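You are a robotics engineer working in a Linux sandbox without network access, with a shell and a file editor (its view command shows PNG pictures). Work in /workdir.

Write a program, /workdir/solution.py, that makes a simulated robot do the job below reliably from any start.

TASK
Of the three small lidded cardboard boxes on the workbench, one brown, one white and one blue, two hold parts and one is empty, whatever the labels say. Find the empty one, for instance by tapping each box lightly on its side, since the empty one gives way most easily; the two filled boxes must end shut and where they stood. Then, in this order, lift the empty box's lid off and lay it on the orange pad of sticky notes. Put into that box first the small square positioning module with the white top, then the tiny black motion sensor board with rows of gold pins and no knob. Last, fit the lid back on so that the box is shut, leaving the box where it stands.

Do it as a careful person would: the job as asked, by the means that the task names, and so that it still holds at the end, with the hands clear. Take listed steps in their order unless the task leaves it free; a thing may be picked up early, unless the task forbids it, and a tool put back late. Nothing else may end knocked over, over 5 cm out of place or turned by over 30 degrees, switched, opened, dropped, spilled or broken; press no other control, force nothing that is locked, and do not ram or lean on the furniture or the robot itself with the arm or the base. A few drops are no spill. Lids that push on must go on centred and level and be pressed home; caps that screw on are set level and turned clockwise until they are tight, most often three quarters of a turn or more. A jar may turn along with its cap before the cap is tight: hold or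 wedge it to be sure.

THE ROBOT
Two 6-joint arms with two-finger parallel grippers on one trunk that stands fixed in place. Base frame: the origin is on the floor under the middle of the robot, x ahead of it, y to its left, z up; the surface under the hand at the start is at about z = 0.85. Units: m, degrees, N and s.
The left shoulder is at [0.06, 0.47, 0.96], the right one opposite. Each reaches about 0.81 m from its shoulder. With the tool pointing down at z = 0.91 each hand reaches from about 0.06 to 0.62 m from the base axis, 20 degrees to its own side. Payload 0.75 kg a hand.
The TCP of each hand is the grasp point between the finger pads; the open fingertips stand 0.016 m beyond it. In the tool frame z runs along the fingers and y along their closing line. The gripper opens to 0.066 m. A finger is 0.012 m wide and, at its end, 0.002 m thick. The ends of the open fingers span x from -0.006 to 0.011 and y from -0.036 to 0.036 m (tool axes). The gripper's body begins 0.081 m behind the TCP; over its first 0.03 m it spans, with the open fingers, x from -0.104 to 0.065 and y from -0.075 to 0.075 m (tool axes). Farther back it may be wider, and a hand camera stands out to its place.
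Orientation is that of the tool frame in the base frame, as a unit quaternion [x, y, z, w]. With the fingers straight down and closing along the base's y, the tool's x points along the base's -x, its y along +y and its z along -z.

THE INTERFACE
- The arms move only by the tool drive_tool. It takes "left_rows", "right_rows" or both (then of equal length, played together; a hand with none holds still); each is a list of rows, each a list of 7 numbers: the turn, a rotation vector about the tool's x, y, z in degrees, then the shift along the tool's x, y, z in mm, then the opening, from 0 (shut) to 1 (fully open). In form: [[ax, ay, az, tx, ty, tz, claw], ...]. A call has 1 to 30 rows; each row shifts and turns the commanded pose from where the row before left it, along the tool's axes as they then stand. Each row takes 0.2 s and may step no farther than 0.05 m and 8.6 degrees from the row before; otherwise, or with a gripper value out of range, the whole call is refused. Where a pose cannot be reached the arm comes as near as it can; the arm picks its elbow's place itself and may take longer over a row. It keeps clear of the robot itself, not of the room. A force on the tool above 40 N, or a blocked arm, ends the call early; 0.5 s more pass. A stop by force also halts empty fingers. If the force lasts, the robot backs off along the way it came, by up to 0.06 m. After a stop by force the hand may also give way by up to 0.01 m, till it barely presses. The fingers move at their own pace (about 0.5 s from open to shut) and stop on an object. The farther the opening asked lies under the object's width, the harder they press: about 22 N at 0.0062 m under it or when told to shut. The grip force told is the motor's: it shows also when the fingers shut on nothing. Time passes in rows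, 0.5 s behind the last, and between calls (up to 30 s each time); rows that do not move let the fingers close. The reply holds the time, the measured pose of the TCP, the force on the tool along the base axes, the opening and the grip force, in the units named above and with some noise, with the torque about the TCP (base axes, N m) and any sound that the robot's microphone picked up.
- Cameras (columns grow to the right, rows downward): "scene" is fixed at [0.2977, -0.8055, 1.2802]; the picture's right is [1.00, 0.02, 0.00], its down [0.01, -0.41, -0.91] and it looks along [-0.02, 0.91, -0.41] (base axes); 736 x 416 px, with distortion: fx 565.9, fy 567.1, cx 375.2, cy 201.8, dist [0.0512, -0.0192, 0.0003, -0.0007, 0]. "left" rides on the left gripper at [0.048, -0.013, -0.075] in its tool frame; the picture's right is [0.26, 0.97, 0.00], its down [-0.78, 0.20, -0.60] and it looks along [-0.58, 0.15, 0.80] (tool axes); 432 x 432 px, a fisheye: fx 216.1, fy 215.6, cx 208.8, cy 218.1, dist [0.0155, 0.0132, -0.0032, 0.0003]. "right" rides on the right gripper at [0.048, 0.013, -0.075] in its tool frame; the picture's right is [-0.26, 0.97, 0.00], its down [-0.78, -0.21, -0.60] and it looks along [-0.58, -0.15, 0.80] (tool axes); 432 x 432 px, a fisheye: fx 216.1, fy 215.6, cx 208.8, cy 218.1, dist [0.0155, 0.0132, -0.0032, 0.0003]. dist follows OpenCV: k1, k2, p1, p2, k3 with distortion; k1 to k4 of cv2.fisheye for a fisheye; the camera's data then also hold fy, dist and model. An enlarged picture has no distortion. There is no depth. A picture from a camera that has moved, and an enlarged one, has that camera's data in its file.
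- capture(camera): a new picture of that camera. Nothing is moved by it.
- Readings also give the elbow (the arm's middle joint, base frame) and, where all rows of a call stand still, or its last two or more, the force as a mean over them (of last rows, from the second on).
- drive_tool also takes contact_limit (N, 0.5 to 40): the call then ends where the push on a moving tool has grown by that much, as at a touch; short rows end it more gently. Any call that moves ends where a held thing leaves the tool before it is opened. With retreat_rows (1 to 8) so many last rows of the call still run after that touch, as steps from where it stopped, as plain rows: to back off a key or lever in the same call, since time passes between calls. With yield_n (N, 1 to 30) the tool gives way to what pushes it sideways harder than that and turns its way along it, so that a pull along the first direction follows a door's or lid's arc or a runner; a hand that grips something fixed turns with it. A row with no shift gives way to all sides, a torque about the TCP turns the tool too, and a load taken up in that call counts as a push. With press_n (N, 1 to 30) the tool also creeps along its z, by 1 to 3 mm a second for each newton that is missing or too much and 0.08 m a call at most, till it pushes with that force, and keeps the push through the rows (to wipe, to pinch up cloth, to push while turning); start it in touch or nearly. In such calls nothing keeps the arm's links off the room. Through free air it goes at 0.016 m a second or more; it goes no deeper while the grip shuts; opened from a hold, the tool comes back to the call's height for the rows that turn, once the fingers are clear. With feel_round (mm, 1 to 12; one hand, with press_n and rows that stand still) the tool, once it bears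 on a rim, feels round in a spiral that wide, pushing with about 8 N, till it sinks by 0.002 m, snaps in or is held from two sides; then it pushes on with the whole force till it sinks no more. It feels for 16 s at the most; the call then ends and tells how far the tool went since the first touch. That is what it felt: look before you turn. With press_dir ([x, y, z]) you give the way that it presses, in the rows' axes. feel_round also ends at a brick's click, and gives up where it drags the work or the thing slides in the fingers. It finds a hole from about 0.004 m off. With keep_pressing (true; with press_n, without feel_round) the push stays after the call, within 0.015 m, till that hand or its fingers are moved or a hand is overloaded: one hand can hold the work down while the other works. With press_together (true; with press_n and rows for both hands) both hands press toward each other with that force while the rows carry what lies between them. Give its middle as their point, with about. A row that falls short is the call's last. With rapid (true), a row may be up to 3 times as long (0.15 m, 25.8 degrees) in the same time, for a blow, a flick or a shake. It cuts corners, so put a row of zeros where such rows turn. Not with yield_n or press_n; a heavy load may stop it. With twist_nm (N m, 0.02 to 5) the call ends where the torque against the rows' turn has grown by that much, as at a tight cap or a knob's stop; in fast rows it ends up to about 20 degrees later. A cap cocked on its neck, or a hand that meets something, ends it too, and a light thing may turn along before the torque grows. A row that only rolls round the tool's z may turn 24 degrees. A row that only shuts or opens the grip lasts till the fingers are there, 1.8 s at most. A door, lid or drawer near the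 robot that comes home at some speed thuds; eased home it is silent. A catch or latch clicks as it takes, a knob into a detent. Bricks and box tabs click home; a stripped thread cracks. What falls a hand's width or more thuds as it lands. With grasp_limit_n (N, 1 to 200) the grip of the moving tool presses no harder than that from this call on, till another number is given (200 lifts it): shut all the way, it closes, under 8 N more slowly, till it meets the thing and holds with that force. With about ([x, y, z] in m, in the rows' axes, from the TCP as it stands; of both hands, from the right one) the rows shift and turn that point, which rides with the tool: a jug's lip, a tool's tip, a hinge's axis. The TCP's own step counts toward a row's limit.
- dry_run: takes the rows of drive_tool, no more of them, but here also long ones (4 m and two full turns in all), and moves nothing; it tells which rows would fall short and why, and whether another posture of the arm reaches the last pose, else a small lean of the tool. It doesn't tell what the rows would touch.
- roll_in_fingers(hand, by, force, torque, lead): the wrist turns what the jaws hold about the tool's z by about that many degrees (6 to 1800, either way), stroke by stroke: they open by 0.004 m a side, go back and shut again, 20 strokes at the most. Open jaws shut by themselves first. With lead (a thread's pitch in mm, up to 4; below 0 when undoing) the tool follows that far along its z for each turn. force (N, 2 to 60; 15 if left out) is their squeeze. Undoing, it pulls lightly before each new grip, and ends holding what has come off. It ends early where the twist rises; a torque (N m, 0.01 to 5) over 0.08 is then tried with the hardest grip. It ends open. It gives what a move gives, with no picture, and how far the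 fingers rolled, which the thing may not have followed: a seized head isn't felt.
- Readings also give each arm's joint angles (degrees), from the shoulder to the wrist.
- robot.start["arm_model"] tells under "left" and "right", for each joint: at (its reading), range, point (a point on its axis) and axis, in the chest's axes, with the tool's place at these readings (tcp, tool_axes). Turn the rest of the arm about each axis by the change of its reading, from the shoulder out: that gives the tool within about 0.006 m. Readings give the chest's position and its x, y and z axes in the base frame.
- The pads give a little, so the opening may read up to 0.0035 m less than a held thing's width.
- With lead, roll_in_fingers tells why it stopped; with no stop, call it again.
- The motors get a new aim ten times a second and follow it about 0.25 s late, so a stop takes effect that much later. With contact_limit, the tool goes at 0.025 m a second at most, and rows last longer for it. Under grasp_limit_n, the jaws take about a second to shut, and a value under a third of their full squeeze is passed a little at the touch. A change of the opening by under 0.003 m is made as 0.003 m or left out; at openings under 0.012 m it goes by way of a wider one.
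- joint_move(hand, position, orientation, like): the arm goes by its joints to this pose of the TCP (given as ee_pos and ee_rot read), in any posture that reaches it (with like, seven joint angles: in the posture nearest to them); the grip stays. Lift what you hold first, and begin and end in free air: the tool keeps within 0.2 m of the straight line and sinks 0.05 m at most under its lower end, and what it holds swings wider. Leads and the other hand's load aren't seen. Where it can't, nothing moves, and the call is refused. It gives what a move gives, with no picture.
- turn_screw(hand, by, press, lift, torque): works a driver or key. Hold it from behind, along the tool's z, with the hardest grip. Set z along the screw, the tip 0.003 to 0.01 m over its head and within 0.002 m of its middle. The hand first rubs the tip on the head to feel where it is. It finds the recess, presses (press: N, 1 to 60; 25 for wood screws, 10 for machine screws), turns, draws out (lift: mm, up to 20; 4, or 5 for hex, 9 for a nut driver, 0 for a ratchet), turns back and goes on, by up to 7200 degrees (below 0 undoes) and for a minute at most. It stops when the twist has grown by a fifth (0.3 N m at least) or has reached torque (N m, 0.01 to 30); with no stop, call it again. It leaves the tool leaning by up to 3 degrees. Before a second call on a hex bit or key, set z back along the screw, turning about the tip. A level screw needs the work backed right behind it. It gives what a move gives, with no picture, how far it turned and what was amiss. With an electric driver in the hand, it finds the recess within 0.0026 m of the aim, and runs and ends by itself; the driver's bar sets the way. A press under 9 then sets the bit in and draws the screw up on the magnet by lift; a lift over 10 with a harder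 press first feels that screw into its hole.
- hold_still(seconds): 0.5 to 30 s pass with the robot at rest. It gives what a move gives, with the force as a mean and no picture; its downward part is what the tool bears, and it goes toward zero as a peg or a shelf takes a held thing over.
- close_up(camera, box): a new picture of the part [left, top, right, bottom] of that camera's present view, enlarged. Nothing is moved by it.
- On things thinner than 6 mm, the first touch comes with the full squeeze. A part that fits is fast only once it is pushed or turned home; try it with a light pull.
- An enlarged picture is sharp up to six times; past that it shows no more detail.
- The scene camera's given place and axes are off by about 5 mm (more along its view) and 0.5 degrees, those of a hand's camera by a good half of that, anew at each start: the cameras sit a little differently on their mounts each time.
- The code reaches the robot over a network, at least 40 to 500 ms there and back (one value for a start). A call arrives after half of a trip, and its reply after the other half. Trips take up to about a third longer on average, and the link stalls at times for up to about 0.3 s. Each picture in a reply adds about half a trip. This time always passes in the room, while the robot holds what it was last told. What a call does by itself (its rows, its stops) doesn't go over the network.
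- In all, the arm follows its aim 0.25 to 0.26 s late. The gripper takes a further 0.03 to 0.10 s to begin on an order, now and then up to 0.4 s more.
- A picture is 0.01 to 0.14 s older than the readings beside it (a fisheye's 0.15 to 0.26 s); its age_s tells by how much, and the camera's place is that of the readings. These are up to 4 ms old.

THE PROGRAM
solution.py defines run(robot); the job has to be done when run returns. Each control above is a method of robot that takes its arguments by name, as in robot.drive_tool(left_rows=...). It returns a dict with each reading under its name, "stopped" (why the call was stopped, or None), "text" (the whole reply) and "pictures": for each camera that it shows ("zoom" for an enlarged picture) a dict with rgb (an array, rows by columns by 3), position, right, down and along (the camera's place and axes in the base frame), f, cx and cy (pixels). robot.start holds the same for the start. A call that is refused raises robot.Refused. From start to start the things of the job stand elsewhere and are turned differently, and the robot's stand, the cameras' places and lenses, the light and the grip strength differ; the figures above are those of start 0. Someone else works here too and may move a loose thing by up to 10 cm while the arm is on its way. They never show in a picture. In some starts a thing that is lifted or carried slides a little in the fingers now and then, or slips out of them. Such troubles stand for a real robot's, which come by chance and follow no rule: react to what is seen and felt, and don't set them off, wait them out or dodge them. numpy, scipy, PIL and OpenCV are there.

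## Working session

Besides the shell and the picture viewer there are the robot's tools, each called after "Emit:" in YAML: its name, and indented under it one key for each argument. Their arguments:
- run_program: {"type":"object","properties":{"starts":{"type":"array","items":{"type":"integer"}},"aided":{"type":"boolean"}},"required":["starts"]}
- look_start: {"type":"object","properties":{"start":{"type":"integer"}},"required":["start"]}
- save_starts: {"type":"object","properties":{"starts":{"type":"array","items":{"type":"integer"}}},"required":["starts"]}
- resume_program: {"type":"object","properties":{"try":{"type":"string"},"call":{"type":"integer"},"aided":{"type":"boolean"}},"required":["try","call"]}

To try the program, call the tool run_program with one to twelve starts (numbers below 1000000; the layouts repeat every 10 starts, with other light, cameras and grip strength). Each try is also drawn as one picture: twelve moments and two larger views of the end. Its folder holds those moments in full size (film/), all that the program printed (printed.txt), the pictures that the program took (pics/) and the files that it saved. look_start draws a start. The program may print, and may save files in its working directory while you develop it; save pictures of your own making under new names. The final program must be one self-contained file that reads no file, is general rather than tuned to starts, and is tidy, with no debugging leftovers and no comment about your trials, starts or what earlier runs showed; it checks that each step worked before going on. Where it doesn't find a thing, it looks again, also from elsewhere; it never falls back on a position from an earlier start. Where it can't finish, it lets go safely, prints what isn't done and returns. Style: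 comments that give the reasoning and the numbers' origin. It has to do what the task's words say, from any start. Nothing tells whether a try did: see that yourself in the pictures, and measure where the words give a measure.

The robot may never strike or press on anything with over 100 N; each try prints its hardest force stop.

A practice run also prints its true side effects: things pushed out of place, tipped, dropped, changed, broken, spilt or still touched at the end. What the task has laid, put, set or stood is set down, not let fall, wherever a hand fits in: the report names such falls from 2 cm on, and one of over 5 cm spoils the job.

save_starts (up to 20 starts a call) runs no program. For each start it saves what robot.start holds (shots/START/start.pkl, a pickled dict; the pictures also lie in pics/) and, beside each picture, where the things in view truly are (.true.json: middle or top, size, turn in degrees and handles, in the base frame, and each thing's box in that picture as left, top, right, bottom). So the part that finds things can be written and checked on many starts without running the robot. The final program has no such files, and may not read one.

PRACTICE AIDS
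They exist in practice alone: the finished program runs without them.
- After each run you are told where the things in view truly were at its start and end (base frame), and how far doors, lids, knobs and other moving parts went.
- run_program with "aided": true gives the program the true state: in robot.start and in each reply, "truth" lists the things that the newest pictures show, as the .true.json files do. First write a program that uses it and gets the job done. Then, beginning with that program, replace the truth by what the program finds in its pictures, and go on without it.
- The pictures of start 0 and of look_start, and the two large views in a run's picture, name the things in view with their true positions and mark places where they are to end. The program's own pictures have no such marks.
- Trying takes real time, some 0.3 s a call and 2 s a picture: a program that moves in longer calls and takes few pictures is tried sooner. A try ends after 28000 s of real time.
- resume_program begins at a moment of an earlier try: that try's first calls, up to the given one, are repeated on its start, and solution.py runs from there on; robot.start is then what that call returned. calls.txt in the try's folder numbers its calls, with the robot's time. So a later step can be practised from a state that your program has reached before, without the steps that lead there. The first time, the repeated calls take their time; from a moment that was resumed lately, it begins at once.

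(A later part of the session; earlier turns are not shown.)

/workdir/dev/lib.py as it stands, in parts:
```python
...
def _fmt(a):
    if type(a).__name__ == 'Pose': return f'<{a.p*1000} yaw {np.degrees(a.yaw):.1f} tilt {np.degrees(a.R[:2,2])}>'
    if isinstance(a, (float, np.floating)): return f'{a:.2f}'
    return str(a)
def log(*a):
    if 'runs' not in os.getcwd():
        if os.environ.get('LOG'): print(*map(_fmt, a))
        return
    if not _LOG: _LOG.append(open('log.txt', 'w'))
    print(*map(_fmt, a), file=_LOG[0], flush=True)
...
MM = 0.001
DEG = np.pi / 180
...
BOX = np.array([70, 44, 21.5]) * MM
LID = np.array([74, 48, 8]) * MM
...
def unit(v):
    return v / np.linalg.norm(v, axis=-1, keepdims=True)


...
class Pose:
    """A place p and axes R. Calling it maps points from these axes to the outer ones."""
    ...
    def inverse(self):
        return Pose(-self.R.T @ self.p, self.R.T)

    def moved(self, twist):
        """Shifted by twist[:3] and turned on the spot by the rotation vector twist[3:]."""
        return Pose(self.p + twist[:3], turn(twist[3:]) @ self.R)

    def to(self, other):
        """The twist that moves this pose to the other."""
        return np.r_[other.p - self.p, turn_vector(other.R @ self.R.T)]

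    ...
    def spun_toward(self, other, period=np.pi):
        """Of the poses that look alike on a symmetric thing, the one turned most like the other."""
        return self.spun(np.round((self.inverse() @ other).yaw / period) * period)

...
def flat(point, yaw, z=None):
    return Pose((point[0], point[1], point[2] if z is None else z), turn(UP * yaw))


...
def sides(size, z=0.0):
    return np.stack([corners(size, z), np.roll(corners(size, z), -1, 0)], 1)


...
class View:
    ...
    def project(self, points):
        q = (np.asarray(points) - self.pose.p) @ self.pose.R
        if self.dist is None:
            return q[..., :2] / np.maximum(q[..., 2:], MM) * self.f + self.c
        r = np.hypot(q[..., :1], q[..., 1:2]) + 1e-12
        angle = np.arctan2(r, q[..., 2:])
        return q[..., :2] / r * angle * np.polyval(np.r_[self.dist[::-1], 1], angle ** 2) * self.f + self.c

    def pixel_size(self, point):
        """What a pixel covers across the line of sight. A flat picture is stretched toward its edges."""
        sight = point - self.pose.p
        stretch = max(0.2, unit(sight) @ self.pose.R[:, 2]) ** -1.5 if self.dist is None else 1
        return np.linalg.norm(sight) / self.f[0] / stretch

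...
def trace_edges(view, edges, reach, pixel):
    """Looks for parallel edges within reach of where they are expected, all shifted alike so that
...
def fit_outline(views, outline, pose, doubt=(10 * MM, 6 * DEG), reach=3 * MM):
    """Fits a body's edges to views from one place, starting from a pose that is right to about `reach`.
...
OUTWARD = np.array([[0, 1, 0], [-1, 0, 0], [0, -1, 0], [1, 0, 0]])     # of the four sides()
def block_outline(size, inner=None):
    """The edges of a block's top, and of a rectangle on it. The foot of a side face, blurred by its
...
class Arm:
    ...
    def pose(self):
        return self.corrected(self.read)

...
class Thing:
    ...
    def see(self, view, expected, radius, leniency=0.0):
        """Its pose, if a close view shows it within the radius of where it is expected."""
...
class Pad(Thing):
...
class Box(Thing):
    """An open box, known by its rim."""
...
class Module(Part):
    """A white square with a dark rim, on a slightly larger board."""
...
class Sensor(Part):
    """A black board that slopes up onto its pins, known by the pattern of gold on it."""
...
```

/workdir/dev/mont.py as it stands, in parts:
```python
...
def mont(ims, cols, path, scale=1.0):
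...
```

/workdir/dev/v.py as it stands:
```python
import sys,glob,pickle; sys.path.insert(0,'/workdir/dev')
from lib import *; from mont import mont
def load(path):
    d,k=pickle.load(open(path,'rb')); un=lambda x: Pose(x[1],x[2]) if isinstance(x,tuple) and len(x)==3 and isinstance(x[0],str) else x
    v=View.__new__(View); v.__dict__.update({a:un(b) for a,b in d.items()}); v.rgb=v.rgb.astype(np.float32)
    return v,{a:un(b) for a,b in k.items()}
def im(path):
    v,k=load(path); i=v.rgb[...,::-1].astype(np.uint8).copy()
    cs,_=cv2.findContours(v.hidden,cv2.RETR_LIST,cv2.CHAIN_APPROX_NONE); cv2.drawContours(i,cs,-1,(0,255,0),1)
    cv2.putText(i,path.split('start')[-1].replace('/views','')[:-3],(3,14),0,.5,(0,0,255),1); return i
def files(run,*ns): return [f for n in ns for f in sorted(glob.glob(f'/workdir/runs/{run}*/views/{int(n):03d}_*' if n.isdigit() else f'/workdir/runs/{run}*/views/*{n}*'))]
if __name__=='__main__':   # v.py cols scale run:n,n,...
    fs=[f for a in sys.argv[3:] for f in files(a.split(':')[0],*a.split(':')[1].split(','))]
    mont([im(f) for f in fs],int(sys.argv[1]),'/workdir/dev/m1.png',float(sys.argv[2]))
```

```bash
cd /workdir/dev && grep PLAY ../runs/033_start11/log.txt | sed 's/PLAY //' | cut -c1-120; echo; grep "PLAY.*from" ../runs/033_start12/log.txt | sed 's/PLAY //; s/dq.*//' | cut -c1-120
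```

```text
left    at x+1 [0.4 0.3 0.2] [-0.1  0.  -0.2] dq [-2.2  3.9 -6.6  0.8  2.5 -2.4]
left from x+1 [-0.3  0.1 -0.1] [ 0.   0.1 -0.1] dq [-0.2  0.3  0.   0.5 -0.6 -0.4]
left    at x-1 [-0.1 -0.4 -0.2] [-0.1  0.  -0.1] dq [ 2.2 -2.9  5.2  0.4 -2.6  2. ]
left from x-1 [ 0.2 -0.1  0.2] [-0.  -0.1 -0.1] dq [ 0.1  0.4 -0.4  0.6  0.  -0.3]
left    at y+1 [-0.3  1.8  0.8] [-2.3  0.5 -0.3] dq [-1.8 -4.2  7.5  0.7 -3.4 -2.1]
left from y+1 [ 0.  -0.  -0.1] [ 0.  -0.1 -0. ] dq [ 0.  -0.2  0.5  0.6 -0.4 -0.4]
left    at y-1 [ 0.7 -0.2 -0.3] [ 0.1 -0.4 -0.1] dq [  1.3   5.5 -10.1   0.5   4.4   0.9]
left from y-1 [0.1 0.1 0.2] [ 0.  -0.1 -0.1] dq [-0.1  0.3 -0.3  0.5 -0.4 -0.5]
left    at z+1 [-0.6  0.2  0.5] [ 0.2  0.1 -0.1] dq [-0.4 -0.6 -3.9  0.8  4.  -0.5]
left from z+1 [-0.2  0.1  0.3] [-0.  -0.  -0.1] dq [-0.3  0.3  0.5  0.7 -0.5 -0.5]
left    at z-1 [-0.  0. -0.] [-0.1 -0.  -0.1] dq [-0.2  0.8  1.5  0.7 -2.4 -0.4]
left from z-1 [-0.   0.1  0.3] [ 0.  -0.  -0.1] dq [-0.2  0.1 -0.3  0.6 -0.2 -0.4]
left    at a+1 [ 0.1 -0.  -0.1] [ 0.1 -0.1 -0.1] dq [  1.8   6.8 -11.9  -3.9  11.5   1.5]
left from a+1 [-0.4  0.2  0.2] [-0.  -0.  -0.1] dq [-0.1  0.  -0.1  0.7 -0.3 -0.4]
left    at a-1 [0.4 1.4 0.4] [-1.9  0.4 -0.6] dq [ -2.2  -5.    9.7   6.1 -11.3  -4.1]
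left from a-1 [ 0.1 -0.1  0.2] [-0.1 -0.1 -0.1] dq [-0.2  0.2 -0.1  0.7 -0.2 -0.5]
left    at b+1 [ 0.4 -0.1  0.6] [-0.1 -0.  -0.3] dq [-2.8  4.8 -8.5  7.1  8.5 -3.5]
left from b+1 [0.2 0.  0.1] [ 0.  -0.1 -0.1] dq [-0.3  0.1 -0.3  0.6  0.  -0.3]
left    at b-1 [ 0.6  0.1 -1. ] [-0.4  0.2 -0.1] dq [ 2.6 -3.5  7.  -6.4 -8.1  3.9]
left from b-1 [-0.1 -0.1  0.1] [-0.  -0.1 -0.1] dq [-0.2  0.3 -0.1  0.8 -0.2 -0.4]
left    at c+1 [-0.1  0.1  0.2] [-0.4  0.1 -0.2] dq [ 0.1  0.3 -0.6  0.1 -0.2  7.7]
left from c+1 [ 0.  -0.1  0.1] [ 0.   0.  -0.1] dq [-0.2  0.2 -0.5  0.8 -0.2 -0.6]
left    at c-1 [ 0.1 -0.  -0. ] [-0.1 -0.  -0.1] dq [-0.5  0.1  0.1  1.2 -0.5 -8.6]
left from c-1 [ 0.  -0.   0.2] [-0.1 -0.  -0.1] dq [-0.2  0.2  0.1  0.5 -0.3 -0.5]
right    at x+1 [0.8 0.6 0.8] [ 0.2  0.4 -0. ] dq [-3.2  2.3 -3.6  4.  -0.5 -4.4]
right from x+1 [-0.1 -0.3  0.5] [-0.   0.1 -0.1] dq [-1.  -0.8  1.8  3.3 -2.9 -2.1]
right    at x-1 [-0.4 -1.2  0.7] [ 0.3 -0.1 -0.1] dq [ 1.4 -4.   7.1  2.3 -5.   0.6]
right from x-1 [ 0.1 -0.2  0.4] [-0.1 -0.  -0. ] dq [-0.9 -1.   2.1  3.6 -2.7 -2. ]
right    at y+1 [-0.7  0.3  0.7] [-0.4  0.3  0.1] dq [ 0.4  4.3 -7.7  2.5  1.3 -0.1]
right from y+1 [ 0.3 -0.4  0.6] [-0.1  0.  -0. ] dq [-0.9 -1.   2.2  3.4 -3.  -2. ]
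right    at y-1 [ 0.9 -0.4  0.2] [-1.4 -0.1 -0.2] dq [-2.5 -5.7 10.1  4.1 -6.2 -3.8]
right from y-1 [ 0.  -0.2  0.8] [-0. -0.  0.] dq [-0.9 -1.   2.   3.2 -2.8 -1.5]
right    at z+1 [-0.6 -0.4  1. ] [0.3 0.2 0.2] dq [-0.9 -1.8 -1.3  3.1  1.1 -1.5]
right from z+1 [-0.1 -0.4  0.5] [-0.1  0.1 -0.1] dq [-1.  -1.2  2.3  3.4 -3.1 -1.9]
right    at z-1 [ 0.7 -0.1  0.6] [ 0.   0.1 -0.2] dq [-1.  -0.3  3.5  3.5 -5.  -2.2]
right from z-1 [ 0.2 -0.4  0.5] [-0.   0.1 -0.1] dq [-1.  -1.   1.9  3.4 -2.8 -1.9]
right    at a+1 [ 1.8 -0.7  1.3] [-0.1 -0.2 -0.4] dq [ -2.7  -5.1  11.4  11.  -14.6  -7.5]
right from a+1 [-0.  -0.5  0.8] [ 0.1  0.1 -0. ] dq [-1.  -1.1  2.2  3.2 -3.  -1.6]
right    at a-1 [-1.1 -0.1 -0.1] [-0.2  0.2  0.3] dq [  0.6   5.  -10.3  -1.7  10.3   0.3]
right from a-1 [ 0.1 -0.3  0.5] [-0.   0.1 -0.1] dq [-1.  -1.   2.1  3.4 -3.  -2. ]
right    at b+1 [-0.   0.7  1.9] [0.3 0.5 0.2] dq [-3.5  2.6 -5.2 10.9  5.5 -5.3]
right from b+1 [ 0.  -0.2  0.5] [-0.   0.1  0. ] dq [-1.  -1.1  2.   3.1 -3.  -1.7]
right    at b-1 [ 0.4 -1.3 -0.9] [-0.4 -0.  -0.2] dq [  1.7  -3.8   8.   -6.  -10.3   3.8]
right from b-1 [ 0.2 -0.3  0.7] [-0.   0.1 -0.1] dq [-1.  -0.9  2.   3.3 -2.9 -1.6]
right    at c+1 [ 0.  -0.   1.1] [ 0.  0. -0.] dq [ -2.1  -0.4   1.1   7.   -1.9 -12.1]
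right from c+1 [ 0.1 -0.3  0.6] [ 0.   0.2 -0.1] dq [-1.  -1.1  2.   3.5 -3.  -2.2]
right    at c-1 [-0.2 -0.4  0.3] [-0.1  0.2 -0. ] dq [ 0.2 -0.8  1.7 -0.4 -2.7  8.6]
right from c-1 [-0.  -0.4  0.3] [ 0.1  0.1 -0.1] dq [-0.9 -1.   2.   3.2 -3.2 -1.6]

left from x+1 [ 0.1 -0.3  0.1] [-0.1 -0.  -0. ] 
left from x-1 [-0.1 -0.3  0.1] [-0.1  0.  -0. ] 
left from y+1 [-0.  -0.2  0.2] [-0.  0. -0.] 
left from y-1 [ 0.4 -0.4  0.2] [-0.  -0.2 -0. ] 
left from z+1 [ 0.  -0.3  0.1] [-0.  -0.1 -0.1] 
left from z-1 [ 0.1 -0.4  0.4] [-0.1 -0.2 -0. ] 
left from a+1 [ 0.2 -0.5  0.2] [-0.1 -0.1  0. ] 
left from a-1 [ 0.1 -0.4 -0. ] [-0.1 -0.2  0. ] 
left from b+1 [ 0.3 -0.2  0.3] [-0.  -0.2  0. ] 
left from b-1 [-0.  -0.3  0.4] [-0.1 -0.1  0. ] 
left from c+1 [-0.2 -0.2  0. ] [-0.1 -0.1 -0. ] 
left from c-1 [ 0.  -0.4  0.3] [-0.1 -0.1  0. ] 
right from x+1 [-0.1 -0.2 -0.2] [-0.  0. -0.] 
right from x-1 [ 0.2 -0.1 -0.2] [-0.2  0.   0. ] 
right from y+1 [-0.  -0.1  0. ] [0.1 0.1 0. ] 
right from y-1 [ 0.1 -0.3 -0.2] [-0.  -0.1  0.1] 
right from z+1 [ 0.  -0.3 -0.2] [-0.1 -0.   0. ] 
right from z-1 [-0.1 -0.1 -0.1] [0. 0. 0.] 
right from a+1 [-0.1 -0.3 -0.3] [0.1 0.  0. ] 
right from a-1 [-0.1 -0.2 -0.3] [ 0.   0.1 -0. ] 
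right from b+1 [-0.3 -0.1 -0.2] [0.  0.1 0. ] 
right from b-1 [-0.1 -0.2 -0.3] [-0.1  0.   0.1] 
right from c+1 [ 0.3  0.4 -0.3] [ 0.1 -0.1 -0. ] 
right from c-1 [-0.1 -0.2 -0.2] [0. 0. 0.] 
```

```bash
cd /workdir/dev && grep -v -e guesses -e miss ../runs/032_start11/log.txt | sed -n '/STEP shut/,/^check/p' | grep -E "view|fit" | cut -c1-110 | head -32; cat > ov.py <<'EOF'
# ov.py cols scale run:n ... : overlay the fitted outline
from v import *
import lib
def mk(f):
    c=[c for c in ('white','blue','brown') if c in f]
    if 'box' in f: return Box(c[0])
    if 'lid' in f: t=Box(c[0]).lid; t.rest=None; t.lost=False; return t
    return Pad('p',.86) if 'pad' in f else Module('m') if 'module' in f else Sensor('s')
def over(f,S=1.5):
    v,k=load(f); t=mk(f.split('/')[-1]); e=k.get('expected') or Pose(k['point']); p=t.see(v,e,.015,.15)
    i=cv2.resize(v.rgb[...,::-1].astype(np.uint8),None,fx=S,fy=S,interpolation=cv2.INTER_CUBIC)
    if p:
        print(f[-40:],lib._fmt(p))
        eds=list(sides(t.size))+list(sides(t.size,-t.size[2]))+(list(sides(t.face)) if hasattr(t,'face') else [])
        for ed in eds:
            for u in v.project(p(np.linspace(*ed,14))): cv2.circle(i,((u+.5)*S-.5).round().astype(int).tolist(),1,(0,0,255),-1)
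    return i
if __name__=='__main__':
    fs=[f for a in sys.argv[3:] for f in files(a.split(':')[0],*a.split(':')[1].split(','))]
    mont([over(f) for f in fs],int(sys.argv[1]),'/workdir/dev/m1.png',float(sys.argv[2]))
EOF
```

```text
  view 123 look white lid
    fit white lid <[ 293.2 -118.7  871.7] yaw 53.2 tilt [-2.8  0.1]> 0.99
  view 124 look white lid
    fit white lid <[ 290.3 -118.   861.5] yaw 53.8 tilt [2.4 0.6]> 1.00
  view 125 held white lid
    fit white lid <[ 293.1 -118.   898.9] yaw 52.8 tilt [-0.2  0.3]> 1.00
  view 126 held white lid
    fit white lid <[312.3  84.  903.1] yaw 90.1 tilt [0.1 0.3]> 1.00
  view 127 look white box
    fit white box <[379.3  40.7 871.3] yaw 90.3 tilt [ 0.1 -0.6]> 0.98
  view 128 look white box
    fit white box <[379.8  41.1 867.6] yaw 90.9 tilt [ 2.2 -0. ]> 1.00
  view 129 held white lid
    fit white lid <[382.   79.7 901.7] yaw 91.0 tilt [-2.  0.]> 1.00
  view 130 look white lid
    fit white lid <[380.1  40.9 882.6] yaw 92.8 tilt [-1.7 -5.7]> 0.52
    fit white lid <[387.6  41.3 882.7] yaw 92.7 tilt [-1.9 -5.9]> 1.00
  view 131 look white lid
    fit white lid <[387.4  43.2 876.9] yaw 91.4 tilt [-0.  -6.2]> 1.00
  view 132 look white lid
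    fit white lid <[387.   45.6 878.1] yaw 91.2 tilt [ 0.3 -4. ]> 0.93
    fit white lid <[387.   45.6 878.1] yaw 91.2 tilt [ 0.3 -4. ]> 0.93
    fit white lid <[387.   45.6 878.1] yaw 91.2 tilt [ 0.3 -4. ]> 0.93
    fit white lid <[387.   45.6 878.1] yaw 91.2 tilt [ 0.3 -4. ]> 0.93
    fit white lid <[387.   45.6 878.1] yaw 91.2 tilt [ 0.3 -4. ]> 0.93
    fit white lid <[387.   45.6 878.1] yaw 91.2 tilt [ 0.3 -4. ]> 0.93
    fit white lid <[387.   45.6 878.1] yaw 91.2 tilt [ 0.3 -4. ]> 0.94
    fit white lid <[387.   45.6 878.1] yaw 91.2 tilt [ 0.3 -4. ]> 0.93
    fit white lid <[387.   45.6 878.1] yaw 91.2 tilt [ 0.3 -3.9]> 0.94
    fit white lid <[387.   45.6 878.1] yaw 91.2 tilt [ 0.3 -4. ]> 0.94
    fit white lid <[387.   45.6 878.1] yaw 91.2 tilt [ 0.3 -4. ]> 0.93
    fit white lid <[387.   45.6 878.1] yaw 91.2 tilt [ 0.3 -4. ]> 0.93
```

```bash
cd /workdir/dev && python3 ov.py 2 0.7 032_start11:123,124,127,128
```

```text
/032_start11/views/123_look_white_lid.pk <[ 293.2 -118.7  871.7] yaw 53.2 tilt [-2.8  0.1]>
/032_start11/views/124_look_white_lid.pk <[ 290.3 -118.   861.5] yaw 53.8 tilt [2.4 0.6]>
/032_start11/views/127_look_white_box.pk <[379.3  40.7 871.3] yaw 90.3 tilt [ 0.1 -0.6]>
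/032_start11/views/128_look_white_box.pk <[379.8  41.1 867.6] yaw 90.9 tilt [ 2.2 -0. ]>
```

View /workdir/dev/m1.png

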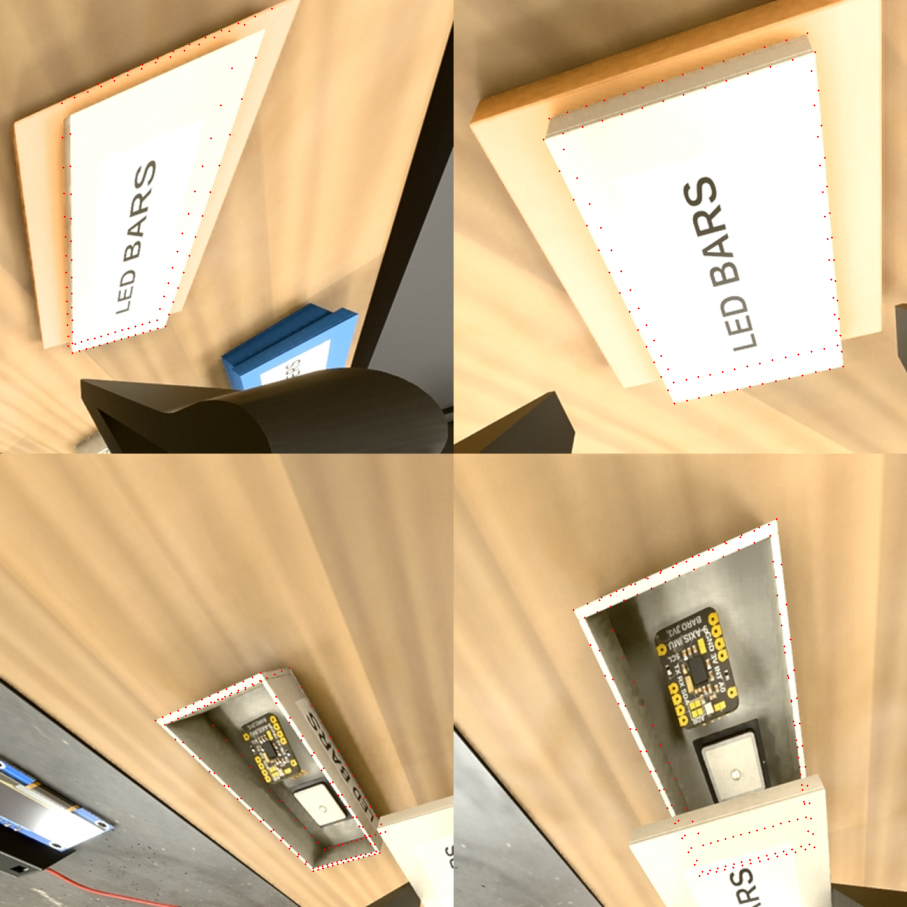

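```bash
cd /workdir/dev && cat > t19.py <<'EOF'
# second looks at the box: z and tilt against the first look, and outcome
import sys,glob,re,numpy as np
for d in sorted(glob.glob('/workdir/runs/03[0-9]*')+glob.glob('/workdir/runs/029*')):
    L=[l.rstrip() for l in open(d+'/log.txt') if not l.startswith('    ')]
    rows=[]
    for i,l in enumerate(L):
        if re.match(r'  again \w+ box',l):
            n=re.search(r'<\[(.*)\] yaw (\S+) tilt \[(.*)\]>',L[i-1]); p=np.array(n.group(1).split(),float); t=np.array(n.group(3).split(),float)
            j=next((k for k in range(i,len(L)) if L[k].startswith('check')),None)
            bad=j and j+1<len(L) and ('TROUBLE' in L[j+1] or 'BAD' in L[j+1])
            rows.append((l.split()[1][:2],p[2]-871.5,*t,bad))
    if rows:
        a=np.array([r[1:4] for r in rows]); print(d[-11:],len(rows),'mean',a.mean(0).round(1),'sd',a.std(0).round(1),'| bad:',[(r[0],*np.round(r[1:4],1).tolist()) for r in rows if r[4]])
EOF
python3 t19.py
```

```text
/029_start2 6 mean [ 0.4 -0.   0.1] sd [0.3 0.2 0.2] | bad: [('bl', 0.1, -0.1, 0.3), ('bl', 0.1, -0.2, 0.2), ('wh', 0.4, 0.1, 0.0), ('bl', 0.8, -0.3, -0.3)]
/030_start2 24 mean [ 0.4 -0.   0.3] sd [0.2 0.2 0.1] | bad: []
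/030_start4 25 mean [ 0.5 -0.4  0.2] sd [0.2 0.2 0.2] | bad: [('bl', 0.8, -0.5, 0.1)]
/030_start7 22 mean [ 0.1 -0.3  0.1] sd [0.2 0.2 0.1] | bad: [('wh', 0.1, -0.1, 0.1), ('bl', 0.1, -0.3, -0.1), ('br', 0.4, -0.6, 0.2), ('bl', -0.1, -0.4, -0.0)]
/031_start3 1 mean [ 0.1 -0.1  0.3] sd [0. 0. 0.] | bad: []
/031_start5 1 mean [-0.4  0.3  0.5] sd [0. 0. 0.] | bad: []
/031_start6 1 mean [0.1 0.5 0. ] sd [0. 0. 0.] | bad: []
/031_start8 1 mean [ 2.2  1.  -0.3] sd [0. 0. 0.] | bad: []
032_start11 2 mean [-2.1  1.   0.2] sd [1.8 1.2 0.2] | bad: [('wh', -3.9, 2.2, -0.0)]
032_start12 2 mean [0.2 0.  0. ] sd [0.  0.2 0.3] | bad: [('wh', 0.3, -0.1, -0.3)]
032_start13 1 mean [ 0.5  0.4 -0.1] sd [0. 0. 0.] | bad: []
032_start14 1 mean [ 0.5 -0.2  0.1] sd [0. 0. 0.] | bad: []
032_start15 1 mean [-0.2 -0.1  0. ] sd [0. 0. 0.] | bad: []
032_start17 1 mean [ 0.   0.2 -0.1] sd [0. 0. 0.] | bad: []
032_start18 1 mean [-0.7 -0.3  0.2] sd [0. 0. 0.] | bad: []
032_start19 1 mean [0.2 0.3 0.2] sd [0. 0. 0.] | bad: []
032_start26 2 mean [ 0.1 -0.2 -0. ] sd [0.2 0.  0. ] | bad: [('wh', 0.4, -0.2, -0.1)]
```

```bash
cd /workdir/dev && cat > t20.py <<'EOF'
from v import *
import lib
def second(run):
    L=open(glob.glob(f'/workdir/runs/{run}/log.txt')[0]).read().split('\n')
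    for i,l in enumerate(L):
        if l.startswith('  again') and 'box' in l: yield [x for x in L[:i] if x.startswith('  view')][-1].split()[1]
for run in ('032_start11','031_start8','032_start12','032_start26','032_start18','032_start13'):
  for n in second(run):
    v,k=load(files(run,n)[0]); e=k['expected']; b=Box('white'); p0=b.see(v,e,.01); p0=p0.spun_toward(e); out=f'{run} {n}'
    for dt in (6,.5,.15,.05):
        p,q=fit_outline([v],block_outline(BOX,b.face),p0 if dt==6 else flat(p0.p,p0.yaw),(10*MM,dt*DEG),reach=2*MM); d=e.to(p)
        out+=f' | {q:.2f} {d[:3]/MM} {d[3:5]/DEG}'
    print(out)
EOF
python3 t20.py
```

```text
032_start11 128 | 1.00 [ 0.5  0.9 -3.7] [0.  3.3] | 1.00 [ 0.3  0.9 -4.4] [0. 0.] | 1.00 [ 0.3  0.9 -4.4] [0. 0.] | 1.00 [ 0.3  0.9 -4.4] [0. 0.]
032_start11 136 | 1.00 [-0.   0.8 -0.2] [-0.4 -0.1] | 1.00 [-0.   0.8 -0.2] [-0.1  0. ] | 1.00 [-0.   0.8 -0.3] [-0.  0.] | 1.00 [-0.   0.8 -0.3] [-0. -0.]
031_start8 99 | 1.00 [ 0.4 -0.5  2.3] [0.2 1.4] | 1.00 [ 0.4 -0.6  1.9] [0.1 0. ] | 1.00 [ 0.4 -0.6  2. ] [0. 0.] | 1.00 [ 0.4 -0.6  2. ] [0. 0.]
032_start12 64 | 1.00 [-0.1  1.   0.3] [ 0.3 -0.1] | 1.00 [-0.1  1.   0.2] [0. 0.] | 1.00 [-0.1  1.   0.2] [ 0. -0.] | 1.00 [-0.1  1.   0.2] [ 0. -0.]
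032_start12 72 | 1.00 [-0.  -0.1  0.2] [-0.3  0.2] | 1.00 [-0.  -0.1  0.1] [-0.1  0. ] | 1.00 [-0.  -0.1  0.1] [-0.  0.] | 1.00 [-0.  -0.1  0.1] [-0.  0.]
032_start26 49 | 1.00 [ 0.1 -0.4  0.4] [ 0.1 -0.2] | 1.00 [ 0.1 -0.4  0.5] [ 0. -0.] | 1.00 [ 0.1 -0.4  0.5] [ 0. -0.] | 1.00 [ 0.1 -0.4  0.5] [ 0. -0.]
032_start26 71 | 1.00 [-0.4 -0.  -0.1] [-0.  -0.2] | 1.00 [-0.4 -0.  -0.1] [ 0. -0.] | 1.00 [-0.4 -0.  -0.1] [ 0. -0.] | 1.00 [-0.4 -0.  -0.1] [-0. -0.]
032_start18 64 | 1.00 [ 0.9  0.3 -0.7] [-0.2 -0.3] | 1.00 [ 0.9  0.3 -0.7] [-0. -0.] | 1.00 [ 0.9  0.3 -0.7] [-0. -0.] | 1.00 [ 0.9  0.3 -0.7] [-0. -0.]
032_start13 67 | 1.00 [-0.5 -0.8  0.5] [0.1 0.4] | 1.00 [-0.5 -0.9  0.6] [0.  0.1] | 1.00 [-0.5 -0.9  0.7] [0. 0.] | 1.00 [-0.5 -0.9  0.7] [0. 0.]
```

```bash
cd /workdir/dev && ls ../runs/032_start11/pics | tail -4; ls ../runs/032_start11/pics/*.png | wc -l; ls ../runs/032_start11/views | wc -l; cat $(ls ../runs/032_start11/pics/*.json | tail -1) | cut -c1-600; tail -5 ../runs/032_start11/calls.txt | cut -c1-200
```

```text
444_zoom.json
444_zoom.png
460_zoom.json
460_zoom.png
145
138
{"position": [0.3729, 0.1041, 0.9819], "right": [0.9559, 0.291, -0.0396], "down": [0.2358, -0.6801, 0.6942], "along": [0.175, -0.673, -0.7187], "f": 501.9, "cx": 183.7, "cy": 402.8, "age_s": 0.237}
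410 822.7 s drive_tool
411 822.9 s close_up
412 824.2 s drive_tool
413 829.7 s drive_tool
414 830.5 s joint_move
```

```bash
cd /workdir/dev && cat > t21.py <<'EOF'
# creep between the last reading and the picture
from v import *
import json
for run in sys.argv[1:]:
    js=sorted(glob.glob(f'/workdir/runs/{run}/pics/*_zoom.json')); J=[json.load(open(j)) for j in js]; rows=[]
    for f in sorted(glob.glob(f'/workdir/runs/{run}/views/*')):
        if 'wide' in f: continue
        v,k=load(f); m=[j for j in J if abs(j['f']-v.f[0])<.06 and abs(j['cx']-v.c[0])<.06 and abs(j['cy']-v.c[1])<.06]
        if not m: continue
        j=min(m,key=lambda j:np.linalg.norm(j['position']-v.pose.p)); c=v.read.inverse()@Pose(j['position'],np.array([j['right'],j['down'],j['along']]).T)
        rows.append((f.split('/')[-1][:-3],c.p/MM,v.read,j['age_s']))
    for side in (-1,1):
        R=[r for r in rows if r[1][1]*side>0]
        if not R: continue
        med=np.median([r[1] for r in R],0); d=np.array([r[2].R@(r[1]-med) for r in R]); n=np.linalg.norm(d,axis=1)
        print(run,side,len(R),med,'pct',np.percentile(n,[50,90,100]),[(R[i][0][:14],d[i].round(1).tolist()) for i in np.argsort(-n)[:3]])
EOF
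python3 t21.py 032_start11 032_start12 031_start8 032_start26
```

```text
032_start11 -1 37 [ 48.3 -12.4 -74.1] pct [0.9 1.7 1.8] [('019_scan_motio', [0.8, 0.6, 1.5]), ('018_scan_motio', [0.8, 0.6, 1.5]), ('016_scan_motio', [0.8, 0.6, 1.4])]
032_start11 1 78 [ 48.5  12.8 -74.9] pct [0.6 1.7 4.4] [('057_held_white', [-1.2, 0.6, 4.2]), ('129_held_white', [-0.7, 0.2, -3.2]), ('128_look_white', [-0.8, 0.2, -2.7])]
032_start12 -1 18 [ 48.  -12.2 -75.2] pct [0.7 1.2 1.8] [('038_scan_blue_', [-0.4, 1.1, -1.3]), ('037_scan_blue_', [-0.4, 1.0, -1.2]), ('005_look_white', [-0.2, 0.8, -0.7])]
032_start12 1 47 [ 48.4  13.  -74.9] pct [0.4 0.7 1.6] [('048_look_posit', [0.1, -0.2, -1.6]), ('041_held_white', [-0.6, -0.1, 0.8]), ('040_look_white', [-0.8, 0.4, 0.0])]
031_start8 -1 72 [ 47.8 -13.7 -74.6] pct [0.8 1.7 2.2] [('038_scan_brown', [-2.1, 0.6, 0.4]), ('037_scan_brown', [-2.1, 0.6, 0.2]), ('069_dropped', [-0.9, -1.7, -0.1])]
031_start8 1 14 [ 48.6  12.5 -74.8] pct [0.5 0.9 0.9] [('007_scan_white', [0.8, -0.5, -0.1]), ('016_scan_pad_o', [0.6, 0.3, 0.5]), ('008_scan_white', [0.7, -0.5, -0.1])]
032_start26 -1 58 [ 48.8 -13.6 -74.6] pct [0.4 1.6 3. ] [('024_look_white', [1.0, -1.7, 2.3]), ('038_look_motio', [-1.4, 1.4, -0.1]), ('023_scan_brown', [-0.2, 1.8, 0.1])]
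032_start26 1 6 [ 48.6  12.3 -75.3] pct [0.6 0.9 1. ] [('009_look_pad_o', [-0.9, 0.3, -0.1]), ('010_look_pad_o', [-0.7, 0.1, -0.3]), ('021_scan_brown', [0.3, 0.1, -0.6])]
```

```bash
cd /workdir/dev && cat > t21.py <<'EOF'
# creep between the last reading and the picture
from v import *
import json
for run in sys.argv[1:]:
    js=sorted(glob.glob(f'/workdir/runs/{run}/pics/*_zoom.json')); J=[json.load(open(j)) for j in js]; rows=[]
    for f in sorted(glob.glob(f'/workdir/runs/{run}/views/*')):
        if 'wide' in f: continue
        v,k=load(f); m=[j for j in J if abs(j['f']-v.f[0])<.06 and abs(j['cx']-v.c[0])<.06 and abs(j['cy']-v.c[1])<.06]
        if not m: continue
        j=min(m,key=lambda j:np.linalg.norm(j['position']-v.pose.p)); cam=Pose(j['position'],Rotation.from_matrix(np.array([j['right'],j['down'],j['along']]).T).as_matrix())
        rows.append((f.split('/')[-1][:-3],v.read.inverse()@cam,v.read,cam))
    for side in (-1,1):
        R=[r for r in rows if r[1].p[1]*side>0]
        if len(R)<20: continue
        def res(x): return np.array([(r[2].moved(np.r_[x[6:9],x[9:]])@R[0][1].moved(x[:6])).to(r[3]) for r in R])/np.repeat([MM,.2*DEG],3)
        x=least_squares(lambda x:res(x).ravel(),np.zeros(12),loss='soft_l1',f_scale=.2,x_scale=1e-3).x; d=res(x)*[1,1,1,.2,.2,.2]; n=np.linalg.norm(d[:,:3],axis=1)
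        print(run,side,len(R),'bias',x[6:9]/MM,x[9:]/DEG,'pct',np.percentile(n,[50,75,90,100]))
        for i in np.argsort(-n)[:4]: print('    ',R[i][0][:18],d[i])
EOF
python3 t21.py 032_start11 032_start12 031_start8 032_start26; sed -n 365,385p ../runs/032_start11/calls.txt
```

```text
032_start11 -1 37 bias [ 0.3  0.9 -0. ] [ 0.  -0.1  0.2] pct [0.4 0.6 1.4 1.5]
     019_scan_motion_se [ 0.1  0.1  1.5 -0.1 -0.1  0.1]
     018_scan_motion_se [ 0.1  0.1  1.5 -0.1 -0.1  0.1]
     016_scan_motion_se [ 0.1  0.1  1.4 -0.1 -0.1  0.1]
     017_scan_motion_se [ 0.1  0.1  1.4 -0.1 -0.1  0.1]
032_start11 1 78 bias [-0.4  0.2  0.3] [ 0.1 -0.1  0.1] pct [0.3 0.7 1.5 4.3]
     057_held_white_lid [-0.8  0.6  4.2 -0.1 -0.7 -1.6]
     129_held_white_lid [-0.2 -0.2 -3.3 -0.2  0.2 -0.1]
     128_look_white_box [-0.3 -0.2 -2.8 -0.1  0.1 -0.1]
     098_scan_white_lid [-0.3 -0.   1.8  0.1 -0.  -0. ]
032_start12 1 47 bias [-0.4  0.1  0.3] [0. 0. 0.] pct [0.3 0.4 0.6 1.6]
     048_look_positioni [ 0.3 -0.1 -1.6  0.2 -0.1  0. ]
     041_held_white_lid [-0.4 -0.3  0.9  0.1 -0.  -0.1]
     053_look_motion_se [-0.1  0.4 -0.5 -0.1 -0.   0. ]
     040_look_white_lid [-0.6  0.2  0.1  0.1  0.   0. ]
031_start8 -1 72 bias [-1.  -0.2  0.1] [ 0.1 -0.1  0.1] pct [0.3 0.4 0.6 1.4]
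     070_look_white_box [ 1.3  0.5 -0.3 -0.3  0.4 -0.7]
     042_dropped [ 0.4 -0.7 -0.3  0.1 -0.1  0.1]
     038_scan_brown_lid [-0.6 -0.   0.5  0.2 -0.  -0. ]
     089_look_white_box [-0.4 -0.3 -0.5 -0.1 -0.1 -0. ]
032_start26 -1 58 bias [-0.9  0.5 -0.3] [0.  0.  0.2] pct [0.3 0.4 0.6 3. ]
     024_look_white_lid [ 1.  -1.7  2.3 -0.4 -0.  -0.5]
     061_look_white_lid [ 1.3 -0.3  0.8 -0.7 -0.   0.5]
     065_scan_white_lid [ 0.2 -0.4  0.8  0.  -0.1  0. ]
     018_scan_motion_se [-0.1  0.   0.7 -0.  -0.1  0. ]
365 732.0 s drive_tool
366 734.9 s drive_tool
367 736.3 s drive_tool
368 739.2 s drive_tool
369 740.6 s drive_tool
370 740.8 s close_up
371 742.3 s drive_tool
372 748.0 s drive_tool
373 748.8 s joint_move
374 751.1 s drive_tool
375 752.0 s joint_move
376 752.8 s joint_move
377 757.9 s drive_tool
378 759.2 s drive_tool
379 759.3 s close_up
380 762.3 s drive_tool
381 762.4 s close_up
382 765.7 s drive_tool
383 768.0 s drive_tool
384 770.5 s drive_tool
385 772.8 s drive_tool
```

```bash
cd /workdir/dev && grep -h -A1 "^check" ../runs/032_start*/log.txt | grep -v -e '^--' -e STEP -e note | cut -c1-100; grep -v -e guesses -e '^    '  ../runs/032_start12/log.txt | sed -n '/STEP shut/,$p' | sed -n '37,60p' | cut -c1-120
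```

```text
check white lid <[ 0.1 -0.6  2.1] yaw 0.3 tilt [-0.2  0.1]>
check white lid <[0.1 0.8 0.6] yaw 0.2 tilt [ 0.5 -0.1]>
check white lid <[ 0.  -5.7  9.7] yaw 1.0 tilt [-5.8  2.1]>
TROUBLE the white lid does not sit right on the white box
check white lid <[0.1 0.1 1.3] yaw 0.1 tilt [-0.5  0. ]>
check white lid <[1.4 0.6 1.8] yaw 0.1 tilt [0.2 0.1]>
check white lid <[-0.7 -0.7  3.9] yaw -0.3 tilt [-5.3  0.3]>
TROUBLE the white lid does not sit right on the white box
check white lid <[1.2 0.9 1. ] yaw 0.1 tilt [0.9 0.4]>
check white lid <[-0.1 -0.7  2. ] yaw 0.1 tilt [0.1 0.2]>
check white lid <[ 0.6 -1.2  1. ] yaw 0.1 tilt [-0.7 -0.1]>
check white lid <[-0.4  0.2  1.7] yaw -0.0 tilt [ 0.6 -0.2]>
check white lid <[-1.3 -0.2  0.2] yaw -0.2 tilt [-1.1  0.2]>
check white lid <[0.  0.5 1.5] yaw -0.1 tilt [ 0.1 -0.1]>
check white lid <[0.4 1.2 0.5] yaw 0.4 tilt [0.8 0.2]>
check white lid <[-1.2  0.1  1.9] yaw -0.1 tilt [-1.6  0.6]>
check white lid <[1.5 1.1 0.9] yaw 0.3 tilt [0.3 0.4]>
check white lid <[ 0.7 -0.2  1.3] yaw 0.7 tilt [-0.4  0.1]>
check white lid <[-0.3 -1.2  1.1] yaw 0.3 tilt [-0.8 -0.2]>
check white lid <[1.4 1.4 2.2] yaw 0.5 tilt [-0.1  0.3]>
check white lid <[0.2 0.7 1.3] yaw 0.3 tilt [-0.5 -0.1]>
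check white lid <[ 0.9 -0.6  2.2] yaw -0.0 tilt [2.4 0.1]>
check white lid <[-0.2 -0.7  4.2] yaw -0.1 tilt [5.3 0. ]>
TROUBLE the white lid does not sit right on the white box
check white lid <[-0.3  0.6  1.2] yaw -0.0 tilt [-0.7 -0. ]>
  miss [-0.7  0.1  1.7] 0
  miss [-0.6 -0.6 -0.8] 0
  miss [ 0.9 -0.8  0.4] 0
  miss [ 0.6 -1.4 -0.5] 0
  miss [ 0.2 -1.9 -1. ] 0
  miss [-0.2  0.6  0.7] 0
  miss [ 0.3  0.7 -4.9] 1
  miss [-2.  -0.7 -1.8] 1
  miss [-1.5 -0.3 -2.4] 1
  miss [-0.8 -0.8  1.1] 1
  view 66 look white lid
  note white lid <[380.5 -37.4 876.9] yaw 89.2 tilt [-0.3 -5.3]> right level [1.5 0.5] rise 0.30
check white lid <[-0.7 -0.7  3.9] yaw -0.3 tilt [-5.3  0.3]>
TROUBLE the white lid does not sit right on the white box
STEP shut white box 434.60
  miss [-0.4 -0.2  1.4] 1
  miss [1.9 1.1 1. ] 0
plan white lid 11.43 right <[380.5 -36.9 870.8] yaw 89.1 tilt [0.2 0.3]> 10.13
  miss [-1.8 -2.  -0.6] 0
  view 67 look white lid
  note white lid <[380.4 -38.3 876.7] yaw 89.6 tilt [-0.4 -5.9]> right level [1.5 0.5] rise 0.30
  miss [ 0.  -1.3 -0.6] 0
  view 68 look white lid
  note white lid <[380.5 -36.2 877.7] yaw 89.4 tilt [-0.3 -3.6]> right level [1.5 0.5] rise 0.30
```

```bash
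cd /workdir/dev
cat > t22.py <<'EOF'
from v import *
import lib, itertools, multiprocessing as mp
def rms(v,edges,p):
    pixel=v.pixel_size(p.p); out=[]
    for e in edges:
        pts,n,s=trace_edges(v,p(np.array([e])),0,pixel); err=((pts-v.pose.p)*n).sum(1)/pixel
        out.append(np.where(s>0,1/(1+(err/.5)**2),0))
    return np.concatenate(out).mean()
def job(f):
    v,k=load(f); e=k.get('expected')
    if e is None: return
    t=Box('white').lid; t.rest=None; t.lost=False; p=t.see(v,e,.012,.15)
    if not p: return
    p=p.spun_toward(e); eye=p.inverse()(v.pose.p); px=v.pixel_size(p.p)
    T,Fo=sides(LID),sides(LID,-LID[2]); h=[LID[2]*OUTWARD[k]@unit(eye-T[k].mean(0))/px for k in range(4)]
    vis=[k for k in range(4) if h[k]>=3]
    if not vis: return
    res=[]
    for c in itertools.product((0,1),repeat=len(vis)):
        ed=[(T[k]+Fo[k])/2 if 0<h[k]<3 else T[k] for k in range(4)]
        for k,b in zip(vis,c):
            if b: ed[k]=Fo[k]
        pp,q=fit_outline([v],lambda *_:[[x] for x in ed],p,reach=(3 if any(c) else 1)*MM)
        res.append((rms(v,ed,pp),c,pp))
    return f,[round(h[k]) for k in vis],res,e
if __name__=='__main__':
  fs=[f for r in sys.argv[1:] for f in sorted(glob.glob(f'/workdir/runs/{r}*/views/*white_lid*')) if 'scan' not in f]
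  R=[r for r in mp.Pool(2).map(job,fs) if r]; print(len(fs),len(R))
  print('top-hyp soft quality pct',np.percentile([r[2][0][0] for r in R],[5,25,50,75]).round(2).tolist())
  for f,h,res,e in R:
    b=max(res,key=lambda r:r[0])
    if b is not res[0]: print(f.split('start')[1].replace('views/','')[:11],h,b[1],f'{res[0][0]:.2f}>{b[0]:.2f}',e.to(res[0][2])[:3]/MM,e.to(res[0][2])[3:5]/DEG,'->',e.to(b[2])[:3]/MM,e.to(b[2])[3:5]/DEG)
EOF
python3 t22.py 032; grep -h "RESULT" ../runs/030*/log.txt | grep BAD | cut -c1-90
```

```text
188 113
top-hyp soft quality pct [0.75, 0.9, 0.96, 0.97]
11/008_look [5, 5] (1, 0) 0.61>0.68 [-2.4 -4.1  0.9] [-1.7 -1.8] -> [-2.2 -4.1  0.7] [-1.5 -1.1]
11/043_held [15] (1,) 0.90>0.91 [-0. -0.  0.] [-0.  -0.1] -> [-0. -0.  0.] [ 0.  -0.1]
11/125_held [16] (1,) 0.93>0.95 [ 0.7  0.8 -0.8] [ 0.6 -0.3] -> [ 0.6  0.7 -0.7] [ 0.7 -0.4]
11/132_look [5] (1,) 0.74>0.75 [-0.4  2.5  1.2] [-2.2  0.4] -> [-0.4  2.5  1.3] [-2.2  0.3]
12/005_look [3] (1,) 0.92>0.96 [1.2 3.7 1.5] [-1.3  0.6] -> [1.1 2.8 1.3] [0.1 0.4]
12/068_look [5] (1,) 0.71>0.95 [0.1 2.1 1. ] [-2.3  0.2] -> [0.  0.8 0.5] [-0.6  0.4]
12/069_held [8] (1,) 0.72>0.95 [0.1 0.  0.2] [ 0.4 -0.1] -> [-0.  -1.8 -0.5] [ 1.9 -0. ]
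15/087_held [3] (1,) 0.91>0.93 [-0.2  1.9 -0.7] [-2.3  0.2] -> [-0.2  2.6 -1. ] [-3.1 -0. ]
17/061_held [3] (1,) 0.87>0.97 [-0.   0.1  0. ] [-0.1  0.1] -> [-0.   0.8 -0.2] [-0.9  0.2]
17/063_held [4] (1,) 0.86>0.96 [ 0.   0.  -0.1] [0.1 0.1] -> [ 0.1  0.8 -0.4] [-0.6  0.3]
17/081_held [3] (1,) 0.82>0.86 [ 0.  -0.8  0.3] [0.8 0.1] -> [ 0.  -0.1  0.1] [ 0. -0.]
17/084_held [3] (1,) 0.80>0.87 [-0.  -0.8  0.3] [0.8 0. ] -> [ 0.  -0.1  0. ] [ 0.1 -0.1]
18/044_held [4] (1,) 0.83>0.98 [0.5 0.6 0.2] [-0.4  0.6] -> [ 0. -0. -0.] [ 0. -0.]
18/061_held [3] (1,) 0.90>0.91 [-0.2 -0.3 -0.3] [-0.6  1. ] -> [-0.7 -0.9 -0.6] [-0.1  0.3]
18/062_held [3] (1,) 0.89>0.93 [ 0. -0.  0.] [ 0.1 -0. ] -> [ 0.  -0.9 -0.2] [ 0.9 -0.3]
18/065_held [3] (1,) 0.68>0.80 [-0.   0.7  0.3] [-0.7  0.1] -> [-0.   0.1  0. ] [-0.1  0.1]
19/032_look [4] (1,) 0.89>0.95 [0.6 0.6 0.7] [-0.7  0.6] -> [ 0.6 -0.2  0.4] [0.5 0.9]
19/033_held [4] (1,) 0.80>0.93 [0.1 0.9 0.8] [-1.2 -0.3] -> [ 0.  -0.   0.5] [-0.2 -0. ]
19/034_held [5] (1,) 0.85>0.96 [0.1 0.  0.1] [ 0.2 -0.1] -> [-0.1 -1.  -0.3] [1.1 0.3]
19/073_held [6] (1,) 0.79>0.91 [-0.1  1.1 -0.1] [-2.  -0.3] -> [-0.1 -0.1 -0.5] [-0.8 -0.3]
19/074_held [6] (1,) 0.79>0.90 [0.  1.3 0.5] [-1.2  0.1] -> [0.  0.1 0.1] [ 0.  -0.1]
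19/077_held [6] (1,) 0.75>0.88 [0.  1.3 0.5] [-1.3 -0. ] -> [0.  0.1 0. ] [-0.1 -0. ]
RESULT B [ 2.4 -0.7  1.4] blue box left BAD [ 5.3 -0.2]
RESULT A [0.6 2.  0.8] white box left BAD [5.3 0.1]
RESULT B [ 0.1 -0.2  1.3] blue box left BAD [-0.7  8.9]
RESULT B [ 0.6  0.1 -0. ] brown box left BAD [ 5.1 -0.3]
RESULT A [-1.5 -0.7 -1.5] blue box left BAD [ 5.1 -0.3]
```

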